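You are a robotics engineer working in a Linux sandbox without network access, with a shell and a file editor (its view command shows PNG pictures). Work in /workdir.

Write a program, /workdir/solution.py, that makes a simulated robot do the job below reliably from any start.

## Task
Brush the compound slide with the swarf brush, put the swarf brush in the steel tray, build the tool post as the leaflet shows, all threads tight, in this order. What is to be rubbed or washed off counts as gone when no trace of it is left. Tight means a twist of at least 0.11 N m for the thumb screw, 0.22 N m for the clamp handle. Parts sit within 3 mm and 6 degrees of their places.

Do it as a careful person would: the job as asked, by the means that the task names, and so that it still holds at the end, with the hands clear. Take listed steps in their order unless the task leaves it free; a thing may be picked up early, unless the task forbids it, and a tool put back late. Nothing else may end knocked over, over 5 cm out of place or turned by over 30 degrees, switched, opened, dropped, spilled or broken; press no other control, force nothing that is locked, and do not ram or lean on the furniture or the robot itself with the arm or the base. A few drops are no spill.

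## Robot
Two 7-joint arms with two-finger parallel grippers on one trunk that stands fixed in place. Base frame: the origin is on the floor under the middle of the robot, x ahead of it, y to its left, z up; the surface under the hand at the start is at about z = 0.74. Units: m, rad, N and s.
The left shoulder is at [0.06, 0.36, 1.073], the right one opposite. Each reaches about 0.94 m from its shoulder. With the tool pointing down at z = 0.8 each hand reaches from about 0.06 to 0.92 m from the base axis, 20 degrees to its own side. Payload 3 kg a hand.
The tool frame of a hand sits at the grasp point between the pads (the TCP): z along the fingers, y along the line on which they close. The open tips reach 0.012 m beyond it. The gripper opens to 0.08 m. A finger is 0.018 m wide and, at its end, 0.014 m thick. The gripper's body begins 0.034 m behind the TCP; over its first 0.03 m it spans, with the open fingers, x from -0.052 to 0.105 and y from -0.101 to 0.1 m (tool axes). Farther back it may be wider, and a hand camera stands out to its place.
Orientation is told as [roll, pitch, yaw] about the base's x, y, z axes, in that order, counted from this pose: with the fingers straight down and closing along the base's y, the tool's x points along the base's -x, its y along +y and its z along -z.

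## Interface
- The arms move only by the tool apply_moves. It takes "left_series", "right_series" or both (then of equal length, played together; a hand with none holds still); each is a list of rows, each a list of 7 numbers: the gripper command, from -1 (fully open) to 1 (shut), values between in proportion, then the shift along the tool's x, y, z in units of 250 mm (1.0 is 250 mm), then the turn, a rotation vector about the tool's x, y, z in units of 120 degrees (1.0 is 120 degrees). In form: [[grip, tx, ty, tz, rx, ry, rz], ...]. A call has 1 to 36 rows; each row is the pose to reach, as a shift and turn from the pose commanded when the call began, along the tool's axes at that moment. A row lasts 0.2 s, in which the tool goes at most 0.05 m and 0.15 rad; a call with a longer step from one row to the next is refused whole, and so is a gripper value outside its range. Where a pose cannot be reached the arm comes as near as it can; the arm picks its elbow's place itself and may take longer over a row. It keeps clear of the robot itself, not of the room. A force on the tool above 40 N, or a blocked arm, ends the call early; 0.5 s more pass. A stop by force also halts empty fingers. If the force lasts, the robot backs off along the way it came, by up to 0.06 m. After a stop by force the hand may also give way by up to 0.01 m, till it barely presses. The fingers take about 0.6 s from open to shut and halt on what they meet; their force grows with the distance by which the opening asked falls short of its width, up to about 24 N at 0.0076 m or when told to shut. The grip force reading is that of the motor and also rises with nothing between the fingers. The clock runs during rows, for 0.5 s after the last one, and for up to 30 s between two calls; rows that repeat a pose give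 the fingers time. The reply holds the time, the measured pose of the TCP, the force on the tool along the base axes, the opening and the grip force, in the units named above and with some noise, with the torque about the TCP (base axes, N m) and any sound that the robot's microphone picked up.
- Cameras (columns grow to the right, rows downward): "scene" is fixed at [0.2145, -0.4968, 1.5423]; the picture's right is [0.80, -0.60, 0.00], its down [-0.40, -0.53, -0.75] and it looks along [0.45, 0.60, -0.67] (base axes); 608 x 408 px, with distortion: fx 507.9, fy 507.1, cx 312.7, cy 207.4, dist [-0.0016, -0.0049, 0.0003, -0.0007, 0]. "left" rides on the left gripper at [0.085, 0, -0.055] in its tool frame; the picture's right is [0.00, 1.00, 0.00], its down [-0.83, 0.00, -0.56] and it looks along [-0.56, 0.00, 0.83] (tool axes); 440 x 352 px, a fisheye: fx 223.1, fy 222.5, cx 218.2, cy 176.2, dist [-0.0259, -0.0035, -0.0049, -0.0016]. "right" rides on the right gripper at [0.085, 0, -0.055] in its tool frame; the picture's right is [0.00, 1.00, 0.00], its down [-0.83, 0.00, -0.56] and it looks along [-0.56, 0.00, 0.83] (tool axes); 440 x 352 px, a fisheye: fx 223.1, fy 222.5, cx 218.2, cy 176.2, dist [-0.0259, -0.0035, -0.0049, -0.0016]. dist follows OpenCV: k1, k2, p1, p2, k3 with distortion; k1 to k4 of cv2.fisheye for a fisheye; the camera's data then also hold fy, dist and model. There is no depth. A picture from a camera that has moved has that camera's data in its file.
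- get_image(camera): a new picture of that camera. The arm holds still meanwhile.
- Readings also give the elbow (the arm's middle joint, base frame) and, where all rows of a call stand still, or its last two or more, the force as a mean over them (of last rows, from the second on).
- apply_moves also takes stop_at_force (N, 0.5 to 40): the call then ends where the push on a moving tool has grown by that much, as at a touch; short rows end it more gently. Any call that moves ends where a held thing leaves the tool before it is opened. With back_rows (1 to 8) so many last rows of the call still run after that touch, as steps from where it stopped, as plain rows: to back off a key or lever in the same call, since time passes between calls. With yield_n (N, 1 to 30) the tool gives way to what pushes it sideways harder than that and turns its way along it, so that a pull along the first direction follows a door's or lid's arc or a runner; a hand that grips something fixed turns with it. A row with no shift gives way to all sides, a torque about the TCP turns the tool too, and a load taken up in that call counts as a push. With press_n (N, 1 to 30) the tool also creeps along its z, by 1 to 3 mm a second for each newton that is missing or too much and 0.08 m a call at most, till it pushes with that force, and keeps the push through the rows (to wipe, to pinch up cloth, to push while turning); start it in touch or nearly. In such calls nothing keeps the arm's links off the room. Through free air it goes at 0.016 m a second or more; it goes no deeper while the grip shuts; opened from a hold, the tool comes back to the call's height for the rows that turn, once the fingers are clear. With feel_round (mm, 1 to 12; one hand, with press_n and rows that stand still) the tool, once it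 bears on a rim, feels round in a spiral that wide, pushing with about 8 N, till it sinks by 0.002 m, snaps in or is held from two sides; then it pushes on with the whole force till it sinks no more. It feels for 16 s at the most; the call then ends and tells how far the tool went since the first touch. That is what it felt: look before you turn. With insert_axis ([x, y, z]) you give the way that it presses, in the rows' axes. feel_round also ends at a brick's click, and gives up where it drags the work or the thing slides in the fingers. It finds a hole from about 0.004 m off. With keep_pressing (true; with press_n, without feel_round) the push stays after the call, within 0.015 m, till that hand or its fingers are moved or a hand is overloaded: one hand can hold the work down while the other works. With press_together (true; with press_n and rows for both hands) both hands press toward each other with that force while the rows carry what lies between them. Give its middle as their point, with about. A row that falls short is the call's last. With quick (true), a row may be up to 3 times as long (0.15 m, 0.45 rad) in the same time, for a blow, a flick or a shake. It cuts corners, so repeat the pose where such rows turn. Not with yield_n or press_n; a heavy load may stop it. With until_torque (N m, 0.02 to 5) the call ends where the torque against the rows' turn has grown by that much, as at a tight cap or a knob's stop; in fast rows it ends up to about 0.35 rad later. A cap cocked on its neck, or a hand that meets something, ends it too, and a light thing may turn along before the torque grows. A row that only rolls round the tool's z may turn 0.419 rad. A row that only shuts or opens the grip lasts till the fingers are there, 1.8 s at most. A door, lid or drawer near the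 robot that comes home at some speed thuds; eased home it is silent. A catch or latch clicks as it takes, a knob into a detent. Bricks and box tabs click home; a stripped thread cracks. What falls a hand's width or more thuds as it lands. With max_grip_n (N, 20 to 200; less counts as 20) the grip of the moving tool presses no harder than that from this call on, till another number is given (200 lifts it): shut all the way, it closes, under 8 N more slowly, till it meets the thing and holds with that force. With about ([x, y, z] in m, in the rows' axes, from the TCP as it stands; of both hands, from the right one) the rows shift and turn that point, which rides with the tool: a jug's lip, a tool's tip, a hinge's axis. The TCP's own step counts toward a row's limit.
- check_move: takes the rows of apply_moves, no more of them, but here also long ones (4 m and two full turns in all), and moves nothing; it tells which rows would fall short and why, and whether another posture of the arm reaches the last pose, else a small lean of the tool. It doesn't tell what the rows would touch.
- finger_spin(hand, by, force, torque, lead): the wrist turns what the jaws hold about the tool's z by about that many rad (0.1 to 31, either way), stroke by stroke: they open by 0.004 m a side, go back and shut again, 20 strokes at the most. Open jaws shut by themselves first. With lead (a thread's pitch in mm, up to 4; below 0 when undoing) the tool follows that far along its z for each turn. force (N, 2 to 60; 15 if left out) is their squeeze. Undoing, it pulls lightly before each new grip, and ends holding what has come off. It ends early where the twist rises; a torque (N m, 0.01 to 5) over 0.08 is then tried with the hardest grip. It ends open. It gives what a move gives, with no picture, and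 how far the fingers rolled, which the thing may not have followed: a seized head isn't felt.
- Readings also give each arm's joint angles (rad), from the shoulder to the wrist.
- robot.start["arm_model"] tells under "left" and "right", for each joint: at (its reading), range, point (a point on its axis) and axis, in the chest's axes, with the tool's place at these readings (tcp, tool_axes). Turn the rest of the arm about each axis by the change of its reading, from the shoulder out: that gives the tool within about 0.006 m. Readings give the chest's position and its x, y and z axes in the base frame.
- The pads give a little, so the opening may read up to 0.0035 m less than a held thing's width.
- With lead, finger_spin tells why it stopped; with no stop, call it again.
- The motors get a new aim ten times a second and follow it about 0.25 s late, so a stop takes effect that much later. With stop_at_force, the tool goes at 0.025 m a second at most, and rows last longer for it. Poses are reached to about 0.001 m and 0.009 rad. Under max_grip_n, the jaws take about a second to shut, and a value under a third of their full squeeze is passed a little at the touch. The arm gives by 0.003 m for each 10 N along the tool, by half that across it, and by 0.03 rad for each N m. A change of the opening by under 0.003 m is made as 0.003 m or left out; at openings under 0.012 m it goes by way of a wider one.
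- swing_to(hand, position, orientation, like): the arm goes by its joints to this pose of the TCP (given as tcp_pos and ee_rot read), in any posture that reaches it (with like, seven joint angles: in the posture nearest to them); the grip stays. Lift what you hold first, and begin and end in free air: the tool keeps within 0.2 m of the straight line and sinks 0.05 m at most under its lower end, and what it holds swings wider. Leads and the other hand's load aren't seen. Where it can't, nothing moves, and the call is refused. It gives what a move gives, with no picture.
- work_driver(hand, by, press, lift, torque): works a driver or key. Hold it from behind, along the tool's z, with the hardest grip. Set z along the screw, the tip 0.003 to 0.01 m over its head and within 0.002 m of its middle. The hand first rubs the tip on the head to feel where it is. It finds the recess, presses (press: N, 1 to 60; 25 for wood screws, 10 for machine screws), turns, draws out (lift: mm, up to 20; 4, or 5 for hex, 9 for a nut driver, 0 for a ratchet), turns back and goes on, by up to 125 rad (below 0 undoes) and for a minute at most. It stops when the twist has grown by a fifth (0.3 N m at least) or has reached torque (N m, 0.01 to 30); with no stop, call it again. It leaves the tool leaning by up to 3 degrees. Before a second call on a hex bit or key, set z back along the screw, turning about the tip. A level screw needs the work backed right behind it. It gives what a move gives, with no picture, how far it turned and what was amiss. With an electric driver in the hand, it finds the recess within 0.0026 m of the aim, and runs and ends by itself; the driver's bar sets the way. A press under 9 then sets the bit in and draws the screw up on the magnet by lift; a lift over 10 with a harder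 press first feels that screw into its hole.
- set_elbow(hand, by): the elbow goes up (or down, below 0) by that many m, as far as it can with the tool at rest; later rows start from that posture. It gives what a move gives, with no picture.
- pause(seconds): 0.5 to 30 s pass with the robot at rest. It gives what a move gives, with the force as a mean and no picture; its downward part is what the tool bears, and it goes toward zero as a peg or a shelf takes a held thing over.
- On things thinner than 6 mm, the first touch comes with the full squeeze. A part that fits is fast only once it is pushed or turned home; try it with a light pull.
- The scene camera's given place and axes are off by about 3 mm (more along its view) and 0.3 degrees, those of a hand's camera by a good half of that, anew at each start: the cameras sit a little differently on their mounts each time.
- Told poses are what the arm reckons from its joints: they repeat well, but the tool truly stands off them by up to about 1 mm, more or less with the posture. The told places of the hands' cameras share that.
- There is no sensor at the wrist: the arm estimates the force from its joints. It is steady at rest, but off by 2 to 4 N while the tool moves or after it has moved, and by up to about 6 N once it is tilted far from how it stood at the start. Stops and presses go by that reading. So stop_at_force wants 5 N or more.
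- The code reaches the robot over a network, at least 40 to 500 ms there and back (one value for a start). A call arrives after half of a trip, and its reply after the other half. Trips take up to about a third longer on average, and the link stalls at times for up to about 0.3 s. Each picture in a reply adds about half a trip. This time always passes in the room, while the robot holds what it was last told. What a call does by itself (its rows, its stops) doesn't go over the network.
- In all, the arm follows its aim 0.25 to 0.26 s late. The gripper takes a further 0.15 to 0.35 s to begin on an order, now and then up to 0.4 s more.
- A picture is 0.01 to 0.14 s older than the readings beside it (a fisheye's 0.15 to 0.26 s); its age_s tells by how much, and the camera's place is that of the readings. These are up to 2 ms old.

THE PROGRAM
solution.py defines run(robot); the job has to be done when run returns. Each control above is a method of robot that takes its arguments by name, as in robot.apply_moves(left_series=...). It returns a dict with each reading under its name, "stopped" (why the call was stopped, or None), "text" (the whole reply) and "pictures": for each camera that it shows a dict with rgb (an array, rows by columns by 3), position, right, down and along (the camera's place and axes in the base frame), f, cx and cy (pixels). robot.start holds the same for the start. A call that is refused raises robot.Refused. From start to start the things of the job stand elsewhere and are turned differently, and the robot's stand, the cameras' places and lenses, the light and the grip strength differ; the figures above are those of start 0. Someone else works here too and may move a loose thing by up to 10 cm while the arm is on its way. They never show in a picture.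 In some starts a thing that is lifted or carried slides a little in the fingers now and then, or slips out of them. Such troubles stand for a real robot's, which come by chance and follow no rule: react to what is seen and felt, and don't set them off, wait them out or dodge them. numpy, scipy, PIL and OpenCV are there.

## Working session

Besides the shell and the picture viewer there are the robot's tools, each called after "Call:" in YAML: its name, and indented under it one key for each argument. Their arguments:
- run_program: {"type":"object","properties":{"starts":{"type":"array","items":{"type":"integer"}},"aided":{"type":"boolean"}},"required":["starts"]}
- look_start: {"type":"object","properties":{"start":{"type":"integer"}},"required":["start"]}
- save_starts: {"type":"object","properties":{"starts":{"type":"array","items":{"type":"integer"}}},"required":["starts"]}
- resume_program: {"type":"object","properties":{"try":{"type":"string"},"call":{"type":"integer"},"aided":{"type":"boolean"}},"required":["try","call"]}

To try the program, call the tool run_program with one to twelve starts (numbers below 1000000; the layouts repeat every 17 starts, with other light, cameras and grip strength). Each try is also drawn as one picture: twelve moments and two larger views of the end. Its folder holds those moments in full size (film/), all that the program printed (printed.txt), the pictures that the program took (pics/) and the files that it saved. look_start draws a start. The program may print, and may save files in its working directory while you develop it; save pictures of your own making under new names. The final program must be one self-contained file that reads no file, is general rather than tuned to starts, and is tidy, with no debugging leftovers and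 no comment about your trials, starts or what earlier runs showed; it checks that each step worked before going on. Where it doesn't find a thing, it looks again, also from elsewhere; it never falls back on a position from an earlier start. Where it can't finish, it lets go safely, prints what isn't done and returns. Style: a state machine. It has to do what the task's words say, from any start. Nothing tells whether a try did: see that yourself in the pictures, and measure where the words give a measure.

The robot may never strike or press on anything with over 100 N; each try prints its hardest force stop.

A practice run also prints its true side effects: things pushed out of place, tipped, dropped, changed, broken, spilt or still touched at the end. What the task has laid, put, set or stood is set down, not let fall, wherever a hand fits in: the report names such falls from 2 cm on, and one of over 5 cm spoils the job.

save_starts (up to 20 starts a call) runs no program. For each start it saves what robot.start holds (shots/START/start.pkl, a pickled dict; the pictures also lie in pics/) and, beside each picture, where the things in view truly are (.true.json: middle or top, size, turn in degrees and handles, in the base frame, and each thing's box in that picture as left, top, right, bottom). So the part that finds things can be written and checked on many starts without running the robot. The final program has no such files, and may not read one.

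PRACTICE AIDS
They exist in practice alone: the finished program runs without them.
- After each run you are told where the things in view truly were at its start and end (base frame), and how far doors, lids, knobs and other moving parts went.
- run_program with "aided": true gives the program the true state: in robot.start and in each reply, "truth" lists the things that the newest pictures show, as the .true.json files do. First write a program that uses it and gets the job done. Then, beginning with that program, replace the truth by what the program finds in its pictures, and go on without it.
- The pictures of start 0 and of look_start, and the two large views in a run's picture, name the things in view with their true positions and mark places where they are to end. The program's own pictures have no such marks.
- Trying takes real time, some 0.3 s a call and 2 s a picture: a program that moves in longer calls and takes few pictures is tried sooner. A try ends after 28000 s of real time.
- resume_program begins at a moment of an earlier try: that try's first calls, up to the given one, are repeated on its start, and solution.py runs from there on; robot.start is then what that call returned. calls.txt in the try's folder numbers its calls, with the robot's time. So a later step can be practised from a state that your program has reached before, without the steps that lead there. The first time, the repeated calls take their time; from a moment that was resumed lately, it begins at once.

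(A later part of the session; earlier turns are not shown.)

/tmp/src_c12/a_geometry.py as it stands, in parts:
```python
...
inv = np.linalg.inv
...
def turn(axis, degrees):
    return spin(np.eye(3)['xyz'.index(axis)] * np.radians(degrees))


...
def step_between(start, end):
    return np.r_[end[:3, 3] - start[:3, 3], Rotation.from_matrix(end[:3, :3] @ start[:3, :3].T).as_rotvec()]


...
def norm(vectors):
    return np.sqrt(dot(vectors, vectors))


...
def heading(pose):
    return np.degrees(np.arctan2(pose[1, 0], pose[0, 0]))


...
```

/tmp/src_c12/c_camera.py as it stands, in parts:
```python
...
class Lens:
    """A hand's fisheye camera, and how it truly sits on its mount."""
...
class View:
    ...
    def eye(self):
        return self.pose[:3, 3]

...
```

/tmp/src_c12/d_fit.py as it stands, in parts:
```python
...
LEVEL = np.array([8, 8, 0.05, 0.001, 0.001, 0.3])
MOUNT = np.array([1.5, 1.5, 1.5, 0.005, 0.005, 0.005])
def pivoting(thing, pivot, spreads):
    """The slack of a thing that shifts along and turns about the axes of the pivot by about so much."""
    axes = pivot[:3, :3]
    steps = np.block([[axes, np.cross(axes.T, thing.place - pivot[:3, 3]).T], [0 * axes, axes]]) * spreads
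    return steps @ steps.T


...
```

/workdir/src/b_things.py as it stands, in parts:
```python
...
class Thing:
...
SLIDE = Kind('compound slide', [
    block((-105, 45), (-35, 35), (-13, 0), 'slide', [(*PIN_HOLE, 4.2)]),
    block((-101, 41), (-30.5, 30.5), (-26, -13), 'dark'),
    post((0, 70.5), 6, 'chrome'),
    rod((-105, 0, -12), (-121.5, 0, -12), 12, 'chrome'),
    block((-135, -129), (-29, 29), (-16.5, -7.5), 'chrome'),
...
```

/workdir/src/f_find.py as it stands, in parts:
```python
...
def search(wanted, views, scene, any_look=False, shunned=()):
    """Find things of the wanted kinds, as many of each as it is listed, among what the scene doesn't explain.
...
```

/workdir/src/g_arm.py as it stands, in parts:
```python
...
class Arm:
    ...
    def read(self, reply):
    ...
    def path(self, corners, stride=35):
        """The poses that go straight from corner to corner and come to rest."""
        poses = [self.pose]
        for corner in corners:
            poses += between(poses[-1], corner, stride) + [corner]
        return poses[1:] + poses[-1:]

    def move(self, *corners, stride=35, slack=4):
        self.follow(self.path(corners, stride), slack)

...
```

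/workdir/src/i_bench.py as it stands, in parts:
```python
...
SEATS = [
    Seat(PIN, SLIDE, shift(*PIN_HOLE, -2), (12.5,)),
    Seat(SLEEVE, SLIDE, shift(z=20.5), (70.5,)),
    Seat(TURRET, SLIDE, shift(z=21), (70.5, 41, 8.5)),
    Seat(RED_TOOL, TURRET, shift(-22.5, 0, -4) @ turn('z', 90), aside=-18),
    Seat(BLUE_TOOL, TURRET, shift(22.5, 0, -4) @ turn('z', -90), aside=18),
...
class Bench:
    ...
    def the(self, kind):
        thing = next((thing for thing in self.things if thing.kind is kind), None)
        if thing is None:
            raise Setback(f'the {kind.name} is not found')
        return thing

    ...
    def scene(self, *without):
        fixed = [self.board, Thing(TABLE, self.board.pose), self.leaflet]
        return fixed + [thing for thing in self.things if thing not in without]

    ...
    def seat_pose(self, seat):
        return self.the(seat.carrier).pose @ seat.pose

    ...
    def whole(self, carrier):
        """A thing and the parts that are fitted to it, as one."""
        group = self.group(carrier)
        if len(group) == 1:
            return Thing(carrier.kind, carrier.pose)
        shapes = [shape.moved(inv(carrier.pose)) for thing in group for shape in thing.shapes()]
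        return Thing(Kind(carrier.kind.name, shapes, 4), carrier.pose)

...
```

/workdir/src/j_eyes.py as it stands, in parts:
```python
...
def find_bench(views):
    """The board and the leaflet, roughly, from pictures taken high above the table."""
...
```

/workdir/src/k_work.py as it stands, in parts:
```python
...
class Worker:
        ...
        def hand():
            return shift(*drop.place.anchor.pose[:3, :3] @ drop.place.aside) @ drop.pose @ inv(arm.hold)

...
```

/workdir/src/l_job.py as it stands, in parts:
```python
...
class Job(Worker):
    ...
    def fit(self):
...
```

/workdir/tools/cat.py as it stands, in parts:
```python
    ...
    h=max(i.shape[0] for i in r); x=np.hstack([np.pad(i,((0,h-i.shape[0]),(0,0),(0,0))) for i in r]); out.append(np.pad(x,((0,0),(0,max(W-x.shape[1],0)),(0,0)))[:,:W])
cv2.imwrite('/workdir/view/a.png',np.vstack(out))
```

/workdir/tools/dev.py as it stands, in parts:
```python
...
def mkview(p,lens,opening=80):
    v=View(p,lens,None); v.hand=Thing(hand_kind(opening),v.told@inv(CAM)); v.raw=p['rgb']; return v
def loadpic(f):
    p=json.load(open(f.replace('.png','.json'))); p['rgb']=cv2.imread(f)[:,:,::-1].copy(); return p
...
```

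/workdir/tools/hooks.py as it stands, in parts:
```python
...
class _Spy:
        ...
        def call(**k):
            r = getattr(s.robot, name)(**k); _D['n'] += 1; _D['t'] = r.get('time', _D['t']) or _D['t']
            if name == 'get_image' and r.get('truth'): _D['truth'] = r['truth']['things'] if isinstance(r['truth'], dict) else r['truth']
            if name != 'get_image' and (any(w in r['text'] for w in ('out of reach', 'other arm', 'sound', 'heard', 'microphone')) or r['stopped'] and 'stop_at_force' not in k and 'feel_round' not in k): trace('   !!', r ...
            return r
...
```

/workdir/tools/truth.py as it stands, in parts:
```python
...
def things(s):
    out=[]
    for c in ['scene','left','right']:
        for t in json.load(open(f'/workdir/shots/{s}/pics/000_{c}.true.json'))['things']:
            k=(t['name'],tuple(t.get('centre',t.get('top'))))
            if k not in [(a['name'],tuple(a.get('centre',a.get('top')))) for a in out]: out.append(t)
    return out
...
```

View /workdir/runs/041_start62/film.png

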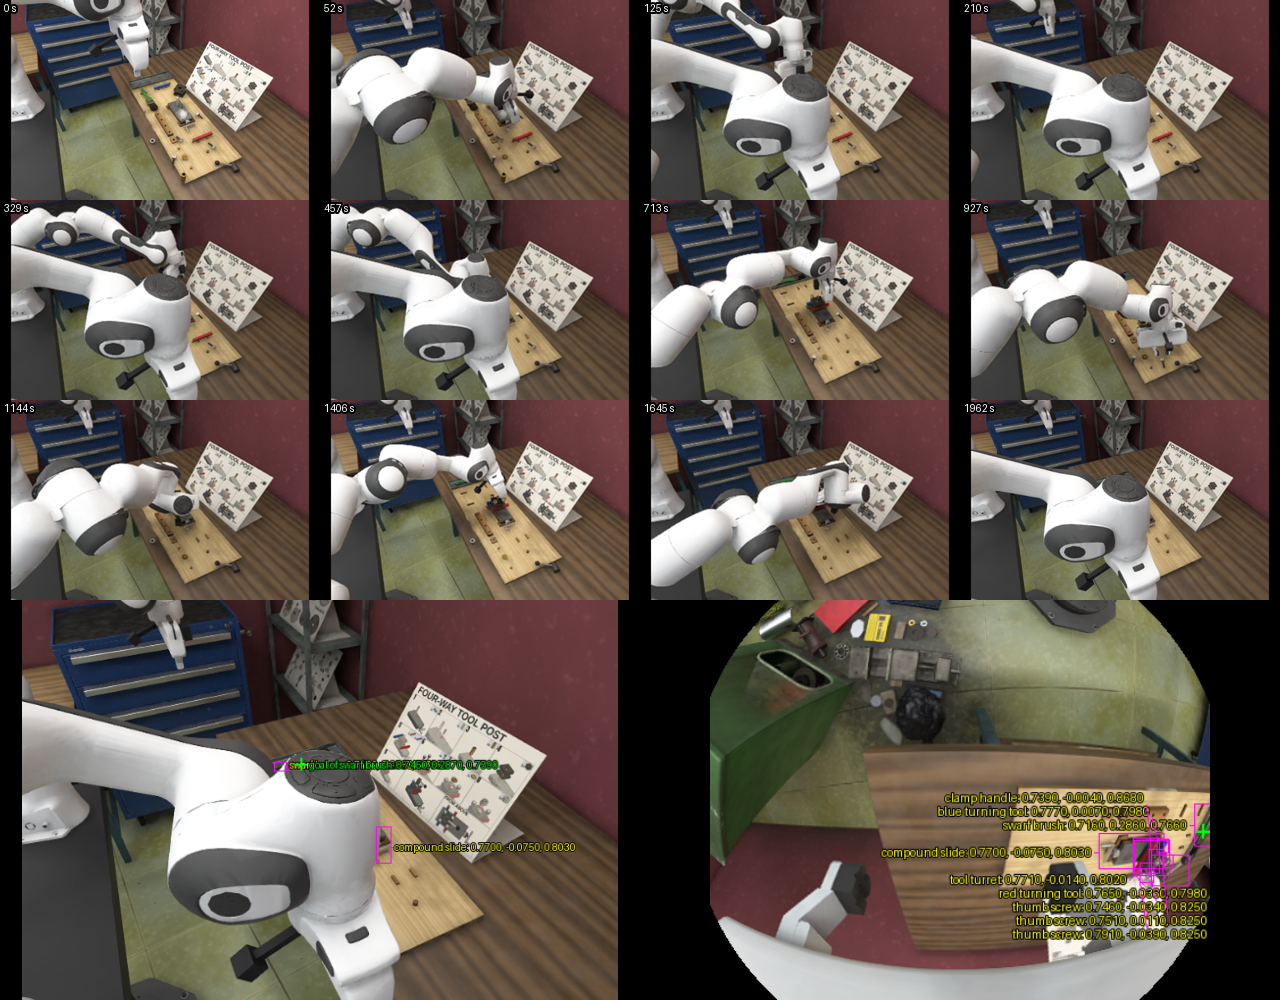

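```bash
cd /workdir; export OMP_NUM_THREADS=1 OPENBLAS_NUM_THREADS=1; cat > tools/post.py <<'E'
"""post.py run first_call : turret and tool poses, measured in the pictures of a run without logs"""
exec(open('/workdir/tools/dev.py').read())
TRACE=False
run=sys.argv[1]; fs=sorted(glob.glob(f'/workdir/runs/{run}/pics/*.png'),key=lambda f:int(os.path.basename(f).split('_')[0])); fs=[f for f in fs if 'scene' not in f]
side=lambda f:f.split('_')[-1][:-4]
calls=[0,0]+[(int(l.split()[0])) for l in open(f'/workdir/runs/{run}/calls.txt') if 'get_image' in l]
times={int(l.split()[0]):l.split()[1] for l in open(f'/workdir/runs/{run}/calls.txt') if l[0].isdigit()}
lenses={side(f):Lens(loadpic(f)) for f in fs[:2]}
V=lambda f,o=80:mkview(loadpic(f),lenses[side(f)],o)
b=find_bench([V(f) for f in fs[:2]]); vs=[V(f) for f in fs[2:14]]
fit({b.board:LEVEL,b.leaflet:LEVEL,**{l:MOUNT*1.5 for l in lenses.values()}},vs,b.scene(),(8,5,3,2))
b.things+=search([SLIDE],vs,b.scene()); s=b.the(SLIDE)
fit({b.board:LEVEL,s:LEVEL,**{l:MOUNT*1.5 for l in lenses.values()}},vs,b.scene(),(5,3,2))
for seat in SEATS[2:5]: t=Thing(seat.kind,b.seat_pose(seat)); b.things.append(t); b.fitted[seat]=t
T,R,B=b.things[1:]; last=0
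for f,c in zip(fs,calls):
    if c<int(sys.argv[2]): continue
    v=V(f,40); d=norm(v.hand.place-T.place)
    if d>170: continue
    best=None
    for a in (0,-5,5):
        w=b.whole(T); w.pose=b.seat_pose(SEATS[2])@turn('z',a); o=fit({w:LEVEL*(0.12,0.12,1,1,1,0.15)},[v],b.scene(T,R,B))
        if best is None or o>best[0]: best=(o,w.pose)
    b.move(T,best[1]); o=fit({T:LEVEL*(0.12,0.12,1,1,1,0.15)},[v],b.scene(T),(3,2)); out=''
    for seat,t in zip(SEATS[3:5],(R,B)):
        t.pose=b.seat_pose(seat); ot=fit({t:pivoting(t,t.pose,(3,2,.2,.003,.003,.06))},[v],b.scene(t),(8,5,3,2)); off=step_between(np.eye(4),inv(b.seat_pose(seat))@t.pose); out+=f' | {ot:.1f} {off[0]:.1f} {off[1]:.1f} {np.degrees(off[5]):.1f}'
    print(c,times[c],side(f)[0],(v.hand.place-T.place).round().astype(int),f'{o:.2f} yaw {heading(inv(s.pose)@T.pose):.1f}',out)
E
python3 tools/post.py 041_start62 560 > /tmp/p62.txt & python3 tools/post.py 041_start60 280 > /tmp/p60.txt; wait; cat /tmp/p62.txt; echo; awk 'NR%1==0' /tmp/p60.txt | head -75
```

```text
564 1412.2 r [14 19 78] 0.62 yaw -7.0  | 0.6 0.6 -0.1 0.4 | 0.9 0.2 -0.3 0.1
581 1457.2 r [-25 -20  75] 0.65 yaw -7.1  | 0.7 0.2 0.0 -0.1 | 0.9 0.2 -0.0 0.1
584 1462.2 r [-48  59 110] 0.68 yaw -6.9  | 0.7 0.5 -0.1 -0.5 | 0.8 0.4 -0.2 -0.8
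586 1465.4 r [-30  -1 110] 0.64 yaw -6.7  | 0.6 0.3 0.5 -1.3 | 0.7 0.5 0.0 -0.1
588 1468.6 r [-28 -70 110] 0.68 yaw -7.0  | 0.8 0.3 0.1 -0.3 | 0.7 0.4 -0.5 0.1
599 1489.7 r [-47  58 110] 0.69 yaw -0.0  | 0.8 0.7 -0.4 -0.2 | 0.8 0.5 -0.1 -0.4
601 1492.9 r [-30  -1 110] 0.63 yaw 0.1  | 0.6 0.5 -0.1 -0.8 | 0.7 0.5 -0.3 -0.3
603 1496.1 r [-29 -71 109] 0.71 yaw -0.1  | 0.6 0.6 0.1 -0.2 | 0.8 0.1 -0.4 0.2
619 1526.2 r [-2  3 77] 0.65 yaw -0.3  | 0.7 0.1 0.5 0.2 | 0.6 0.1 -0.1 -0.1
624 1540.4 r [-1  2 33] 0.56 yaw -0.3  | 0.8 0.1 0.0 -0.5 | 0.6 0.5 -0.5 0.2
628 1545.9 r [-4  2 75] 0.59 yaw -0.0  | 0.8 0.3 0.1 -0.5 | 0.6 0.3 -0.2 -0.3
645 1578.9 r [-1  2 79] 0.59 yaw -0.2  | 0.7 0.3 0.4 -0.2 | 0.6 0.5 0.9 -1.7
648 1588.9 r [-1  2 40] 0.53 yaw -0.4  | 0.8 0.2 0.2 -0.4 | 0.6 0.2 -0.3 -0.2
652 1594.6 r [-4  2 75] 0.65 yaw -0.1  | 0.8 0.2 0.3 -0.3 | 0.6 -0.1 -0.2 -0.2
667 1645.6 r [ 4 -7 77] 0.69 yaw -1.0  | 0.8 0.2 0.1 0.7 | 0.8 -0.4 -0.5 -0.7
675 1663.7 r [-27 -19 104] 0.66 yaw -6.4  | 0.8 0.5 0.1 -0.7 | 0.8 0.5 -0.5 0.1
688 1694.1 r [-19 -10 108] 0.60 yaw -6.9  | 0.6 0.8 0.3 0.2 | 0.6 0.5 -0.7 0.1
700 1721.9 r [ -2  -1 107] 0.51 yaw -6.8  | 0.7 0.4 0.1 -0.7 | 0.4 0.0 -0.7 0.5
712 1750.5 r [-18 -11 107] 0.59 yaw -7.0  | 0.6 0.8 0.3 0.4 | 0.6 0.6 -0.7 0.1
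724 1778.2 r [-18 -10 106] 0.54 yaw -6.3  | 0.7 0.8 -0.2 -0.1 | 0.6 0.3 -0.2 -0.6
736 1806.3 r [ -2  -2 106] 0.57 yaw -6.6  | 0.7 0.7 -0.1 -0.6 | 0.7 0.3 -0.1 -0.3
748 1835.1 r [-19 -11 104] 0.55 yaw -6.8  | 0.7 1.0 -0.2 0.3 | 0.6 0.7 -0.1 -0.1
760 1862.7 r [-20 -10 104] 0.58 yaw -7.1  | 0.6 0.7 0.5 0.4 | 0.7 0.3 -0.8 0.3
771 1888.8 r [  0  -2 102] 0.50 yaw -7.4  | 0.4 -0.1 -0.0 0.9 | 0.6 0.3 -0.2 1.1
783 1917.5 r [-76  12 121] 0.33 yaw -3.9  | 0.5 0.9 0.3 1.6 | 0.6 1.8 0.5 -1.4
794 1937.8 r [-74  13 121] 0.37 yaw -5.8  | 0.5 1.1 0.1 2.2 | 0.5 1.1 0.1 -0.2
798 1948.3 r [-48  56 118] 0.59 yaw -6.7  | 0.7 0.6 -0.8 0.2 | 0.8 0.5 -0.0 -0.5
800 1951.5 r [-31  -4 110] 0.52 yaw -6.4  | 0.7 0.6 0.5 -1.0 | 0.6 0.3 1.3 1.7
802 1954.7 r [-29 -73 110] 0.68 yaw -6.7  | 0.8 0.3 -0.1 -0.2 | 0.8 0.3 -0.1 0.4

290 776.8 l [-24  24  71] 0.71 yaw -6.7  | 0.7 -0.3 0.3 1.9 | 0.8 0.8 0.2 -1.0
293 782.7 l [-30  70 110] 0.73 yaw -6.3  | 0.8 -0.3 0.5 1.5 | 0.8 0.7 0.2 -1.4
295 786.8 l [-30   0 111] 0.77 yaw -6.2  | 0.7 -0.3 0.4 1.6 | 0.7 0.9 0.2 -1.2
297 790.7 l [-30 -70 110] 0.80 yaw -6.4  | 0.8 -0.5 0.3 1.8 | 0.8 0.5 0.3 -0.8
300 798.1 l [-31  71 110] 0.74 yaw -6.6  | 0.8 -0.4 0.5 1.6 | 0.8 0.6 0.3 -1.2
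302 802.3 l [-30   0 110] 0.76 yaw -6.4  | 0.7 -0.3 0.4 1.6 | 0.7 0.8 0.3 -0.7
304 806.4 l [-31 -70 111] 0.78 yaw -6.3  | 0.7 -0.6 0.2 1.8 | 0.7 0.3 0.2 -1.0
310 825.4 r [-115  -10   40] 0.73 yaw -6.2  | 0.7 -0.5 0.3 1.6 | 0.7 0.4 0.3 -1.1
320 850.1 r [ 22 -29  74] 0.61 yaw -6.7  | 0.7 -0.3 0.1 0.1 | 0.5 0.5 -0.6 -1.0
326 864.9 r [ 21 -29  74] 0.53 yaw -6.9  | 0.7 -2.6 0.3 0.4 | 0.6 0.4 -0.6 -1.2
363 962.9 r [ 21 -39  41] 0.33 yaw 2.9  | 0.4 -0.5 -0.4 0.3 | 0.0 0.0 -0.0 -0.0
383 1018.7 r [ -10 -104   83] 0.80 yaw -5.3  | 0.7 -0.5 -0.1 1.1 | 0.7 0.8 0.3 -1.6
398 1053.3 l [-111   26   89] 0.72 yaw -4.8  | 0.7 -0.4 0.2 0.4 | 0.9 0.8 0.7 -1.8
401 1062.4 l [-8 24 84] 0.80 yaw -5.3  | 0.9 -0.9 -0.1 0.7 | 0.6 0.8 0.3 -1.8
424 1123.7 r [ 21 -33  74] 0.63 yaw -6.1  | 0.7 -2.1 -0.2 0.9 | 0.6 0.4 -0.4 -0.6
430 1138.9 r [ 22 -31  74] 0.56 yaw -6.2  | 0.7 -2.7 0.5 0.4 | 0.6 0.3 -0.7 -0.9
446 1182.3 r [ 22 -30  46] 0.28 yaw 3.0  | 0.5 -0.8 -0.3 0.3 | 0.0 0.0 -0.0 -0.0
450 1189.4 r [ 19 -53  60] 0.44 yaw -5.7  | 0.6 -0.7 0.8 0.2 | 0.7 1.3 0.0 -0.2
493 1375.2 l [ 19 -21  77] 0.78 yaw -6.3  | 0.6 -0.6 1.1 0.1 | 0.8 0.7 -0.0 -1.3
496 1382.4 l [-30  71 110] 0.75 yaw -6.3  | 0.8 -0.4 2.5 4.1 | 0.8 0.7 0.2 -1.5
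498 1386.5 l [-30   0 110] 0.68 yaw -6.1  | 0.6 -0.7 2.4 4.0 | 0.7 0.8 0.4 -1.3
500 1390.6 l [-30 -70 110] 0.76 yaw -6.3  | 0.7 -0.8 2.9 3.5 | 0.7 0.4 0.3 -0.9
534 1487.6 l [  9 -21  78] 0.70 yaw -6.5  | 0.6 -0.4 -0.2 -0.8 | 0.8 0.8 0.5 -0.9
537 1493.7 l [-30  71 111] 0.75 yaw -6.7  | 0.8 0.1 -0.3 -0.7 | 0.8 0.7 0.3 -1.3
539 1497.7 l [-30   0 110] 0.70 yaw -6.4  | 0.7 0.1 -0.8 -0.2 | 0.7 0.8 0.3 -1.2
541 1501.6 l [-30 -69 110] 0.76 yaw -6.6  | 0.7 0.0 -0.3 -0.9 | 0.8 0.4 0.6 -0.8
576 1588.3 r [24 15 75] 0.49 yaw -6.2  | 0.8 1.1 -0.5 -1.7 | 0.7 1.5 -0.5 -0.3
579 1597.5 r [22 16 47] 0.30 yaw -5.9  | 0.4 -0.1 1.1 -3.4 | 0.4 0.4 0.2 -0.1
583 1605.0 r [ 6  2 78] 0.44 yaw -5.0  | 0.7 -0.2 -0.0 -2.3 | 0.7 2.1 -0.4 -1.0
633 1787.0 r [16 13 77] 0.64 yaw -7.1  | 0.6 1.2 -0.1 -1.4 | 0.8 1.0 -0.1 -1.0
667 1865.2 r [-24 -23  74] 0.60 yaw -6.3  | 0.7 0.0 -0.4 -2.3 | 0.7 1.6 0.1 -0.3
670 1875.1 r [-23 -26  47] 0.48 yaw -6.4  | 0.6 0.3 1.0 -0.7 | 0.7 1.1 -0.1 -0.2
676 1886.9 r [-27 -47  63] 0.49 yaw -5.2  | 0.7 -0.3 1.8 -1.9 | 0.7 1.3 -0.2 0.7
718 2064.2 r [-29 -20  74] 0.60 yaw -6.9  | 0.6 3.6 0.9 -5.3 | 0.7 0.7 0.4 -1.2
736 2123.6 l [-21  24  76] 0.66 yaw -6.9  | 0.5 -1.6 -1.1 -1.8 | 0.9 0.7 -0.2 -1.6
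757 2205.1 l [ 20 -15  77] 0.68 yaw -7.2  | 0.4 3.7 1.8 -3.3 | 0.8 0.7 -0.1 -1.5
774 2255.6 l [ 8 29 76] 0.69 yaw -7.3  | 0.9 3.5 1.3 -4.7 | 0.7 1.0 0.0 -1.6
791 2307.9 l [-25 -19  76] 0.65 yaw -7.1  | 0.4 -0.3 1.6 -4.5 | 0.7 1.1 0.3 -1.9
794 2317.2 l [-29  70 109] 0.70 yaw -7.2  | 0.7 3.5 -1.0 -2.6 | 0.8 0.9 0.2 -1.9
796 2321.2 l [-30   0 110] 0.57 yaw -6.9  | 0.6 -0.4 -0.9 -2.9 | 0.7 1.0 1.3 -0.2
798 2325.3 l [-31 -70 110] 0.68 yaw -7.7  | 0.8 3.4 0.5 -4.7 | 0.8 0.3 0.5 -0.8
809 2353.4 l [-29  71 110] 0.69 yaw -0.1  | 0.7 3.5 -0.7 -2.9 | 0.8 0.7 0.3 -1.6
811 2357.6 l [-29   1 110] 0.63 yaw -0.1  | 0.6 2.4 -0.6 -2.9 | 0.8 0.7 -0.1 -1.6
813 2361.7 l [-30 -69 110] 0.65 yaw -0.2  | 0.8 3.4 0.3 -4.8 | 0.8 0.5 0.7 -0.8
831 2406.5 r [ 0 -1 76] 0.55 yaw 0.1  | 0.5 3.0 -0.8 -3.4 | 0.8 0.8 0.5 -1.3
835 2416.7 r [-1 -1 77] 0.58 yaw 0.2  | 0.5 2.3 -0.7 -3.3 | 0.8 0.8 0.4 -1.1
840 2432.8 r [-1 -1 33] 0.54 yaw 0.4  | 0.5 0.3 -0.9 -3.4 | 0.8 0.8 0.5 -1.9
844 2440.2 r [-7 -1 73] 0.56 yaw -0.2  | 0.5 2.4 -0.8 -3.3 | 0.8 0.6 0.4 -1.5
859 2477.3 r [ 0 -1 79] 0.54 yaw -0.2  | 0.5 2.9 -1.0 -3.5 | 0.7 -1.8 0.7 -1.3
863 2486.8 r [ 0 -1 79] 0.58 yaw -0.3  | 0.5 2.5 -0.8 -3.4 | 0.6 -1.8 0.7 -1.1
957 2730.0 l [-110   67   89] 0.61 yaw -1.2  | 0.7 2.6 -0.8 -2.2 | 0.7 -0.1 0.4 -1.1
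959 2733.9 l [-111  -63   89] 0.52 yaw -1.5  | 0.6 3.1 -2.0 -0.4 | 0.8 -0.3 0.2 -0.5
962 2743.0 l [ -8 -64  84] 0.64 yaw -1.0  | 0.7 3.2 0.6 -4.6 | 0.7 2.4 0.2 -0.8
966 2751.2 l [-7 68 84] 0.66 yaw -0.7  | 0.8 3.5 0.8 -4.9 | 0.7 0.8 0.1 -1.3
985 2801.4 r [-1  2 78] 0.50 yaw 0.1  | 0.5 3.1 2.3 -3.8 | 0.5 1.2 0.7 -2.7
988 2812.4 r [-2  2 39] 0.54 yaw -0.1  | 0.6 4.0 2.5 -3.6 | 0.5 1.0 -0.6 -1.2
994 2824.1 r [-7  2 75] 0.50 yaw -0.2  | 0.6 3.3 2.5 -3.0 | 0.6 1.2 -0.3 -0.7
1009 2871.7 r [ 2 -1 90] 0.41 yaw -4.2  | 0.7 3.5 1.9 -1.5 | 0.4 -3.6 0.6 -0.0
1019 2897.5 r [ -8   6 106] 0.58 yaw -0.7  | 0.6 3.0 -0.9 -2.8 | 0.7 0.9 0.2 -1.4
1029 2927.6 r [-24  -3 111] 0.44 yaw -0.8  | 0.7 3.0 -0.9 -2.7 | 0.5 1.1 0.1 -1.3
1039 2957.2 r [-24  -2 110] 0.59 yaw -0.7  | 0.6 3.2 -1.0 -2.5 | 0.7 1.1 0.2 -1.5
1051 2992.8 l [  0   0 108] 0.57 yaw 0.2  | 0.5 0.1 2.3 -3.9 | 0.5 1.4 -0.2 -1.7
1063 3025.5 l [  0   0 106] 0.54 yaw 0.1  | 0.4 -0.2 1.9 -3.5 | 0.5 1.3 -0.6 -0.7
1075 3057.6 l [  1   0 106] 0.60 yaw -0.2  | 0.6 3.7 1.3 -4.8 | 0.5 1.2 -0.3 -1.0
1087 3090.3 l [  1   0 105] 0.56 yaw 0.1  | 0.3 -0.9 -1.3 1.7 | 0.6 1.1 -0.3 -1.2
1099 3122.1 l [  1   1 104] 0.57 yaw 0.4  | 0.4 -0.1 0.1 0.8 | 0.6 1.0 -0.6 -1.4
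1110 3152.1 l [  2   0 103] 0.53 yaw -0.6  | 0.7 3.4 0.6 -5.4 | 0.6 0.8 -0.2 -1.6
1122 3183.5 l [ 53  31 117] 0.51 yaw -1.7  | 0.4 -0.0 -0.6 1.7 | 0.2 0.3 0.6 0.1
1133 3208.6 l [ 53  27 116] 0.50 yaw -1.9  | 0.5 -0.7 -1.0 2.4 | 0.3 0.3 -0.1 -0.6
1144 3233.1 l [ 54  26 116] 0.46 yaw -1.3  | 0.5 0.1 0.0 -0.2 | 0.2 0.2 0.9 0.3
1147 3239.8 l [-31  71 110] 0.66 yaw -0.6  | 0.7 3.0 -1.2 -2.0 | 0.8 0.8 0.3 -1.5
1149 3244.1 l [-31   0 110] 0.58 yaw -0.8  | 0.6 2.9 -0.5 -2.9 | 0.8 0.7 1.0 0.1
1151 3248.2 l [-31 -70 110] 0.65 yaw -0.9  | 0.8 3.4 0.3 -4.6 | 0.8 0.4 0.7 -0.8
```

```bash
cd /workdir; export OMP_NUM_THREADS=1; python3 tools/walk.py 036_start43 036_start44 036_start65 036_start74 037_start43 037_start50 037_start51 037_start52 037_start53 037_start54 > /tmp/w.txt; python3 - <<'E'
import re,numpy as np
last=None
for l in open('/tmp/w.txt'):
    if l.startswith('=='): print(l.strip()); last=None; continue
    v=np.array([float(x) for x in re.findall(r'-?\d+\.?\d*|nan',l.split('red along')[1])])
    if last is None or np.any(np.abs(v-last)>(1.2,1.2,1.5,1.2,1.2,1.5,1.5)): print(l.split('red along')[0],v); last=v
E
```

```text
== 036_start43
167 FIT blue tool           [-1.   0.5  0.   0.  -0.5  0.   0. ]
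241 SCREW_IN thumb screw    [-0.8  0.6 -1.   0.2 -0.4  0.  -2. ]
375 SCREW_IN thumb screw    [-1.1  2.9 -1.   0.4 -0.9  0.  -7. ]
574 TIGHTEN thumb screw     [-0.7  1.7 -1.   0.5 -0.2  0.  -4. ]
662 ALIGN tool turret       [-1.   2.5 -1.   0.  -0.5  0.   0. ]
== 036_start44
174 FIT blue tool           [-1.   0.5  0.   0.  -0.5  0.   0. ]
287 SCREW_IN thumb screw    [-1.2  0.6  0.  -0.2 -0.3 -1.  -3. ]
394 SCREW_IN thumb screw    [-0.8  0.9  0.   0.3  0.1  0.  -7. ]
613 TIGHTEN thumb screw     [-1.   0.8  0.   0.1 -0.1 -1.  -5. ]
629 TIGHTEN thumb screw     [-0.8  0.4  0.   0.2  0.4  0.   3. ]
== 036_start65
259 FIT blue tool           [-1.  -0.5  1.   0.   0.5  1.   0. ]
316 SCREW_IN thumb screw    [-0.8  0.6  0.   0.2 -0.4  0.  -2. ]
394 SCREW_IN thumb screw    [-0.7 -0.1  1.   0.3  0.1  0.  -7. ]
664 TIGHTEN thumb screw     [-1.2  0.6  1.  -0.2 -0.3  0.  -3. ]
680 TIGHTEN thumb screw     [-1.   0.5  1.   0.  -0.5  0.   0. ]
759 TIGHTEN thumb screw     [-1.5 -0.3  1.   0.5 -0.2  0.  -4. ]
799 ALIGN tool turret       [-1.4 -0.5  1.   0.6  0.6  0.  -1. ]
== 036_start74
206 FIT blue tool           [-0.1  0.1 -1.  -0.1  0.1  0.   1. ]
306 SCREW_IN thumb screw    [-0.4  0.6 -1.  -0.9 -0.2  0.  -3. ]
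396 SCREW_IN thumb screw    [ 0.3  0.7 -2.  -1.1  0.3  0.  -7. ]
613 SCREW_IN thumb screw    [ 0.3  0.7 -3.  -0.7 -1.1 -1.  -7. ]
744 SCREW_IN thumb screw    [ 0.3  0.7 -3.  -1.1  0.3 -1.  -7. ]
810 TIGHTEN thumb screw     [ 0.2  1.1 -3.  -0.8 -0.7 -1.  -5. ]
873 ALIGN tool turret       [ 0.5  0.5 -2.  -1.5 -0.6  0.   0. ]
1106 RECOVER thrust washer   [-0.4  1.1 -2.  -0.1 -0.3  0.  -1. ]
== 037_start43
166 FIT blue tool           [-1.   0.5  0.   0.   0.5  0.   0. ]
243 SCREW_IN thumb screw    [-1.2  0.6  0.   0.8 -0.3  0.  -3. ]
383 SCREW_IN thumb screw    [-1.   1.9 -1.   0.4 -0.9  0.  -7. ]
704 ALIGN tool turret       [ 0.   2.5 -1.   0.  -0.5  0.   0. ]
== 037_start50
165 FIT blue tool           [-1.  -0.5  0.   0.   0.5  0.   0. ]
284 SCREW_IN thumb screw    [-0.8 -0.4  0.   0.2  0.6 -1.  -2. ]
389 SCREW_IN thumb screw    [-0.4  0.9 -1.   0.7  0.  -1.  -6. ]
559 SCREW_IN thumb screw    [ 0.3  0.1 -1.  -0.8  0.9  0.  -7. ]
688 ALIGN tool turret       [-0.4 -0.5  0.  -0.4  0.5  0.  -1. ]
789 RUN_DOWN clamp handle   [-1.  -0.5 -1.   1.   0.5  0.   0. ]
886 CLAMP clamp handle      [-0.4  0.5  0.  -0.4  0.5  0.  -1. ]
== 037_start51
196 FIT blue tool           [-2.   0.5  1.   0.  -0.5  0.   0. ]
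271 SCREW_IN thumb screw    [-1.8  0.6  1.   0.2 -0.4  1.  -2. ]
344 FIT thumb screw         [-0.4  0.5 -1.   0.6 -0.4  0.  -1. ]
389 SCREW_IN thumb screw    [-0.4  0.9  0.  -0.3 -0.1  0.  -6. ]
672 ALIGN tool turret       [0.  0.5 0.  0.  0.5 0.  0. ]
== 037_start52
244 FIT blue tool           [ 0.  -0.5  0.   0.   0.5  0.   0. ]
298 SCREW_IN thumb screw    [-1.2  0.6  1.  -0.2  0.7  0.  -3. ]
449 SCREW_IN thumb screw    [-0.7 -0.1  2.  -0.7 -0.1  1.  -7. ]
572 FIT thumb screw         [-1.   0.8  1.   0.1 -0.1  0.  -5. ]
617 SCREW_IN thumb screw    [-1.7 -0.2  2.   0.3  0.1  0.  -7. ]
753 ALIGN tool turret       [-1.4  0.5  2.  -0.4 -0.5  1.  -1. ]
== 037_start53
258 FIT blue tool           [-0.8 -0.4  0.   0.2 -0.4 -1.  -2. ]
315 SCREW_IN thumb screw    [-0.9 -0.2  1.   0.1 -0.1 -1.  -5. ]
445 SCREW_IN thumb screw    [-0.7 -0.1  0.  -0.7 -0.1 -1.  -7. ]
631 TIGHTEN thumb screw     [ 0.2  1.1  0.   0.4 -0.9 -1.  -7. ]
714 ALIGN tool turret       [ 0.   0.5  0.   0.  -0.5 -1.   0. ]
== 037_start54
226 FIT blue tool           [-1.   0.5  0.   1.  -0.5 -1.   0. ]
311 SCREW_IN thumb screw    [ 0.1 -0.1  0.  -0.   0.8  0.  -5. ]
459 SCREW_IN thumb screw    [-0.7 -0.1  0.   0.3  0.1  0.  -7. ]
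764 ALIGN tool turret       [ 0.   0.5  0.   0.  -0.5  0.   0. ]
```

```bash
cd /workdir; cat > tools/at.py <<'E'
"""at.py run call... : the pictures taken at these calls -> view/a.png (middle part, enlarged)"""
import sys,glob,os,cv2,numpy as np
run=sys.argv[1]; fs=sorted(glob.glob(f'/workdir/runs/{run}/pics/*.png'),key=lambda f:int(os.path.basename(f).split('_')[0])); fs=[f for f in fs if 'scene' not in f]
calls=[0,0]+[(int(l.split()[0])) for l in open(f'/workdir/runs/{run}/calls.txt') if 'get_image' in l]
if len(sys.argv)==2: print(*[f"{c}{f.split('_')[-1][0]}" for c,f in zip(calls,fs)]); sys.exit()
ims=[]
for c in map(int,sys.argv[2:]):
    im=cv2.resize(cv2.imread(fs[calls.index(c)])[96:256,138:298],(320,320),interpolation=cv2.INTER_CUBIC); cv2.putText(im,str(c),(2,14),0,0.5,(255,255,255),1); ims.append(im)
while len(ims)%4: ims.append(ims[0]*0)
cv2.imwrite('/workdir/view/a.png',np.vstack([np.hstack(ims[i:i+4]) for i in range(0,len(ims),4)]))
E
python3 tools/at.py 041_start63; python3 tools/at.py 041_start60 320 326 363 430 859 863 985 988
```

```text
0l 0r 4l 6l 8l 11l 13l 15l 20r 22r 24r 27r 29r 31r 34r 36r 38r 46r 49r 57l 59l 61l 69l 71l 78l 85l 87l 93l 97r 99r 101r 109r 113r 116r 120r 124l 126l 128l 136l 140l 144l 147l 149l 151l 159l 163l 167l 171r 173r 175r 183r 191r 195l 197l 199l 207l 215l 218l 220l 222l 226r 228r 230r 239r 242r 246r 324r 328r 330r 332r 335r 337r 339r 343l 345l 347l 355l 359l 363l 372l 377l 379l 381l 384l 386l 388l 393r 395r 397r 400r 402r 404r 409l 411l 413l 422l 428l 433l 437l 480l 483l 485l 487l 491r 493r 495r 503r 507r 512r 524r 531r 535r 537r 540r 542r 544r 551l 553l 555l 558l 562l 564l 567l 569l 571l 579l 582l 586l 646l 651r 653r 655r 663r 666r 670r 712r 730l 747l 764l 781l 784l 786l 788l 799l 801l 803l 807r 809r 811r 819r 824r 828r 832l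 834l 836l 844l 847l 851l 855r 857r 859r 867r 875r 887r 897r 909r 919r 931l 943l 957l 969l 980l 992l 995l 997l 999l
```

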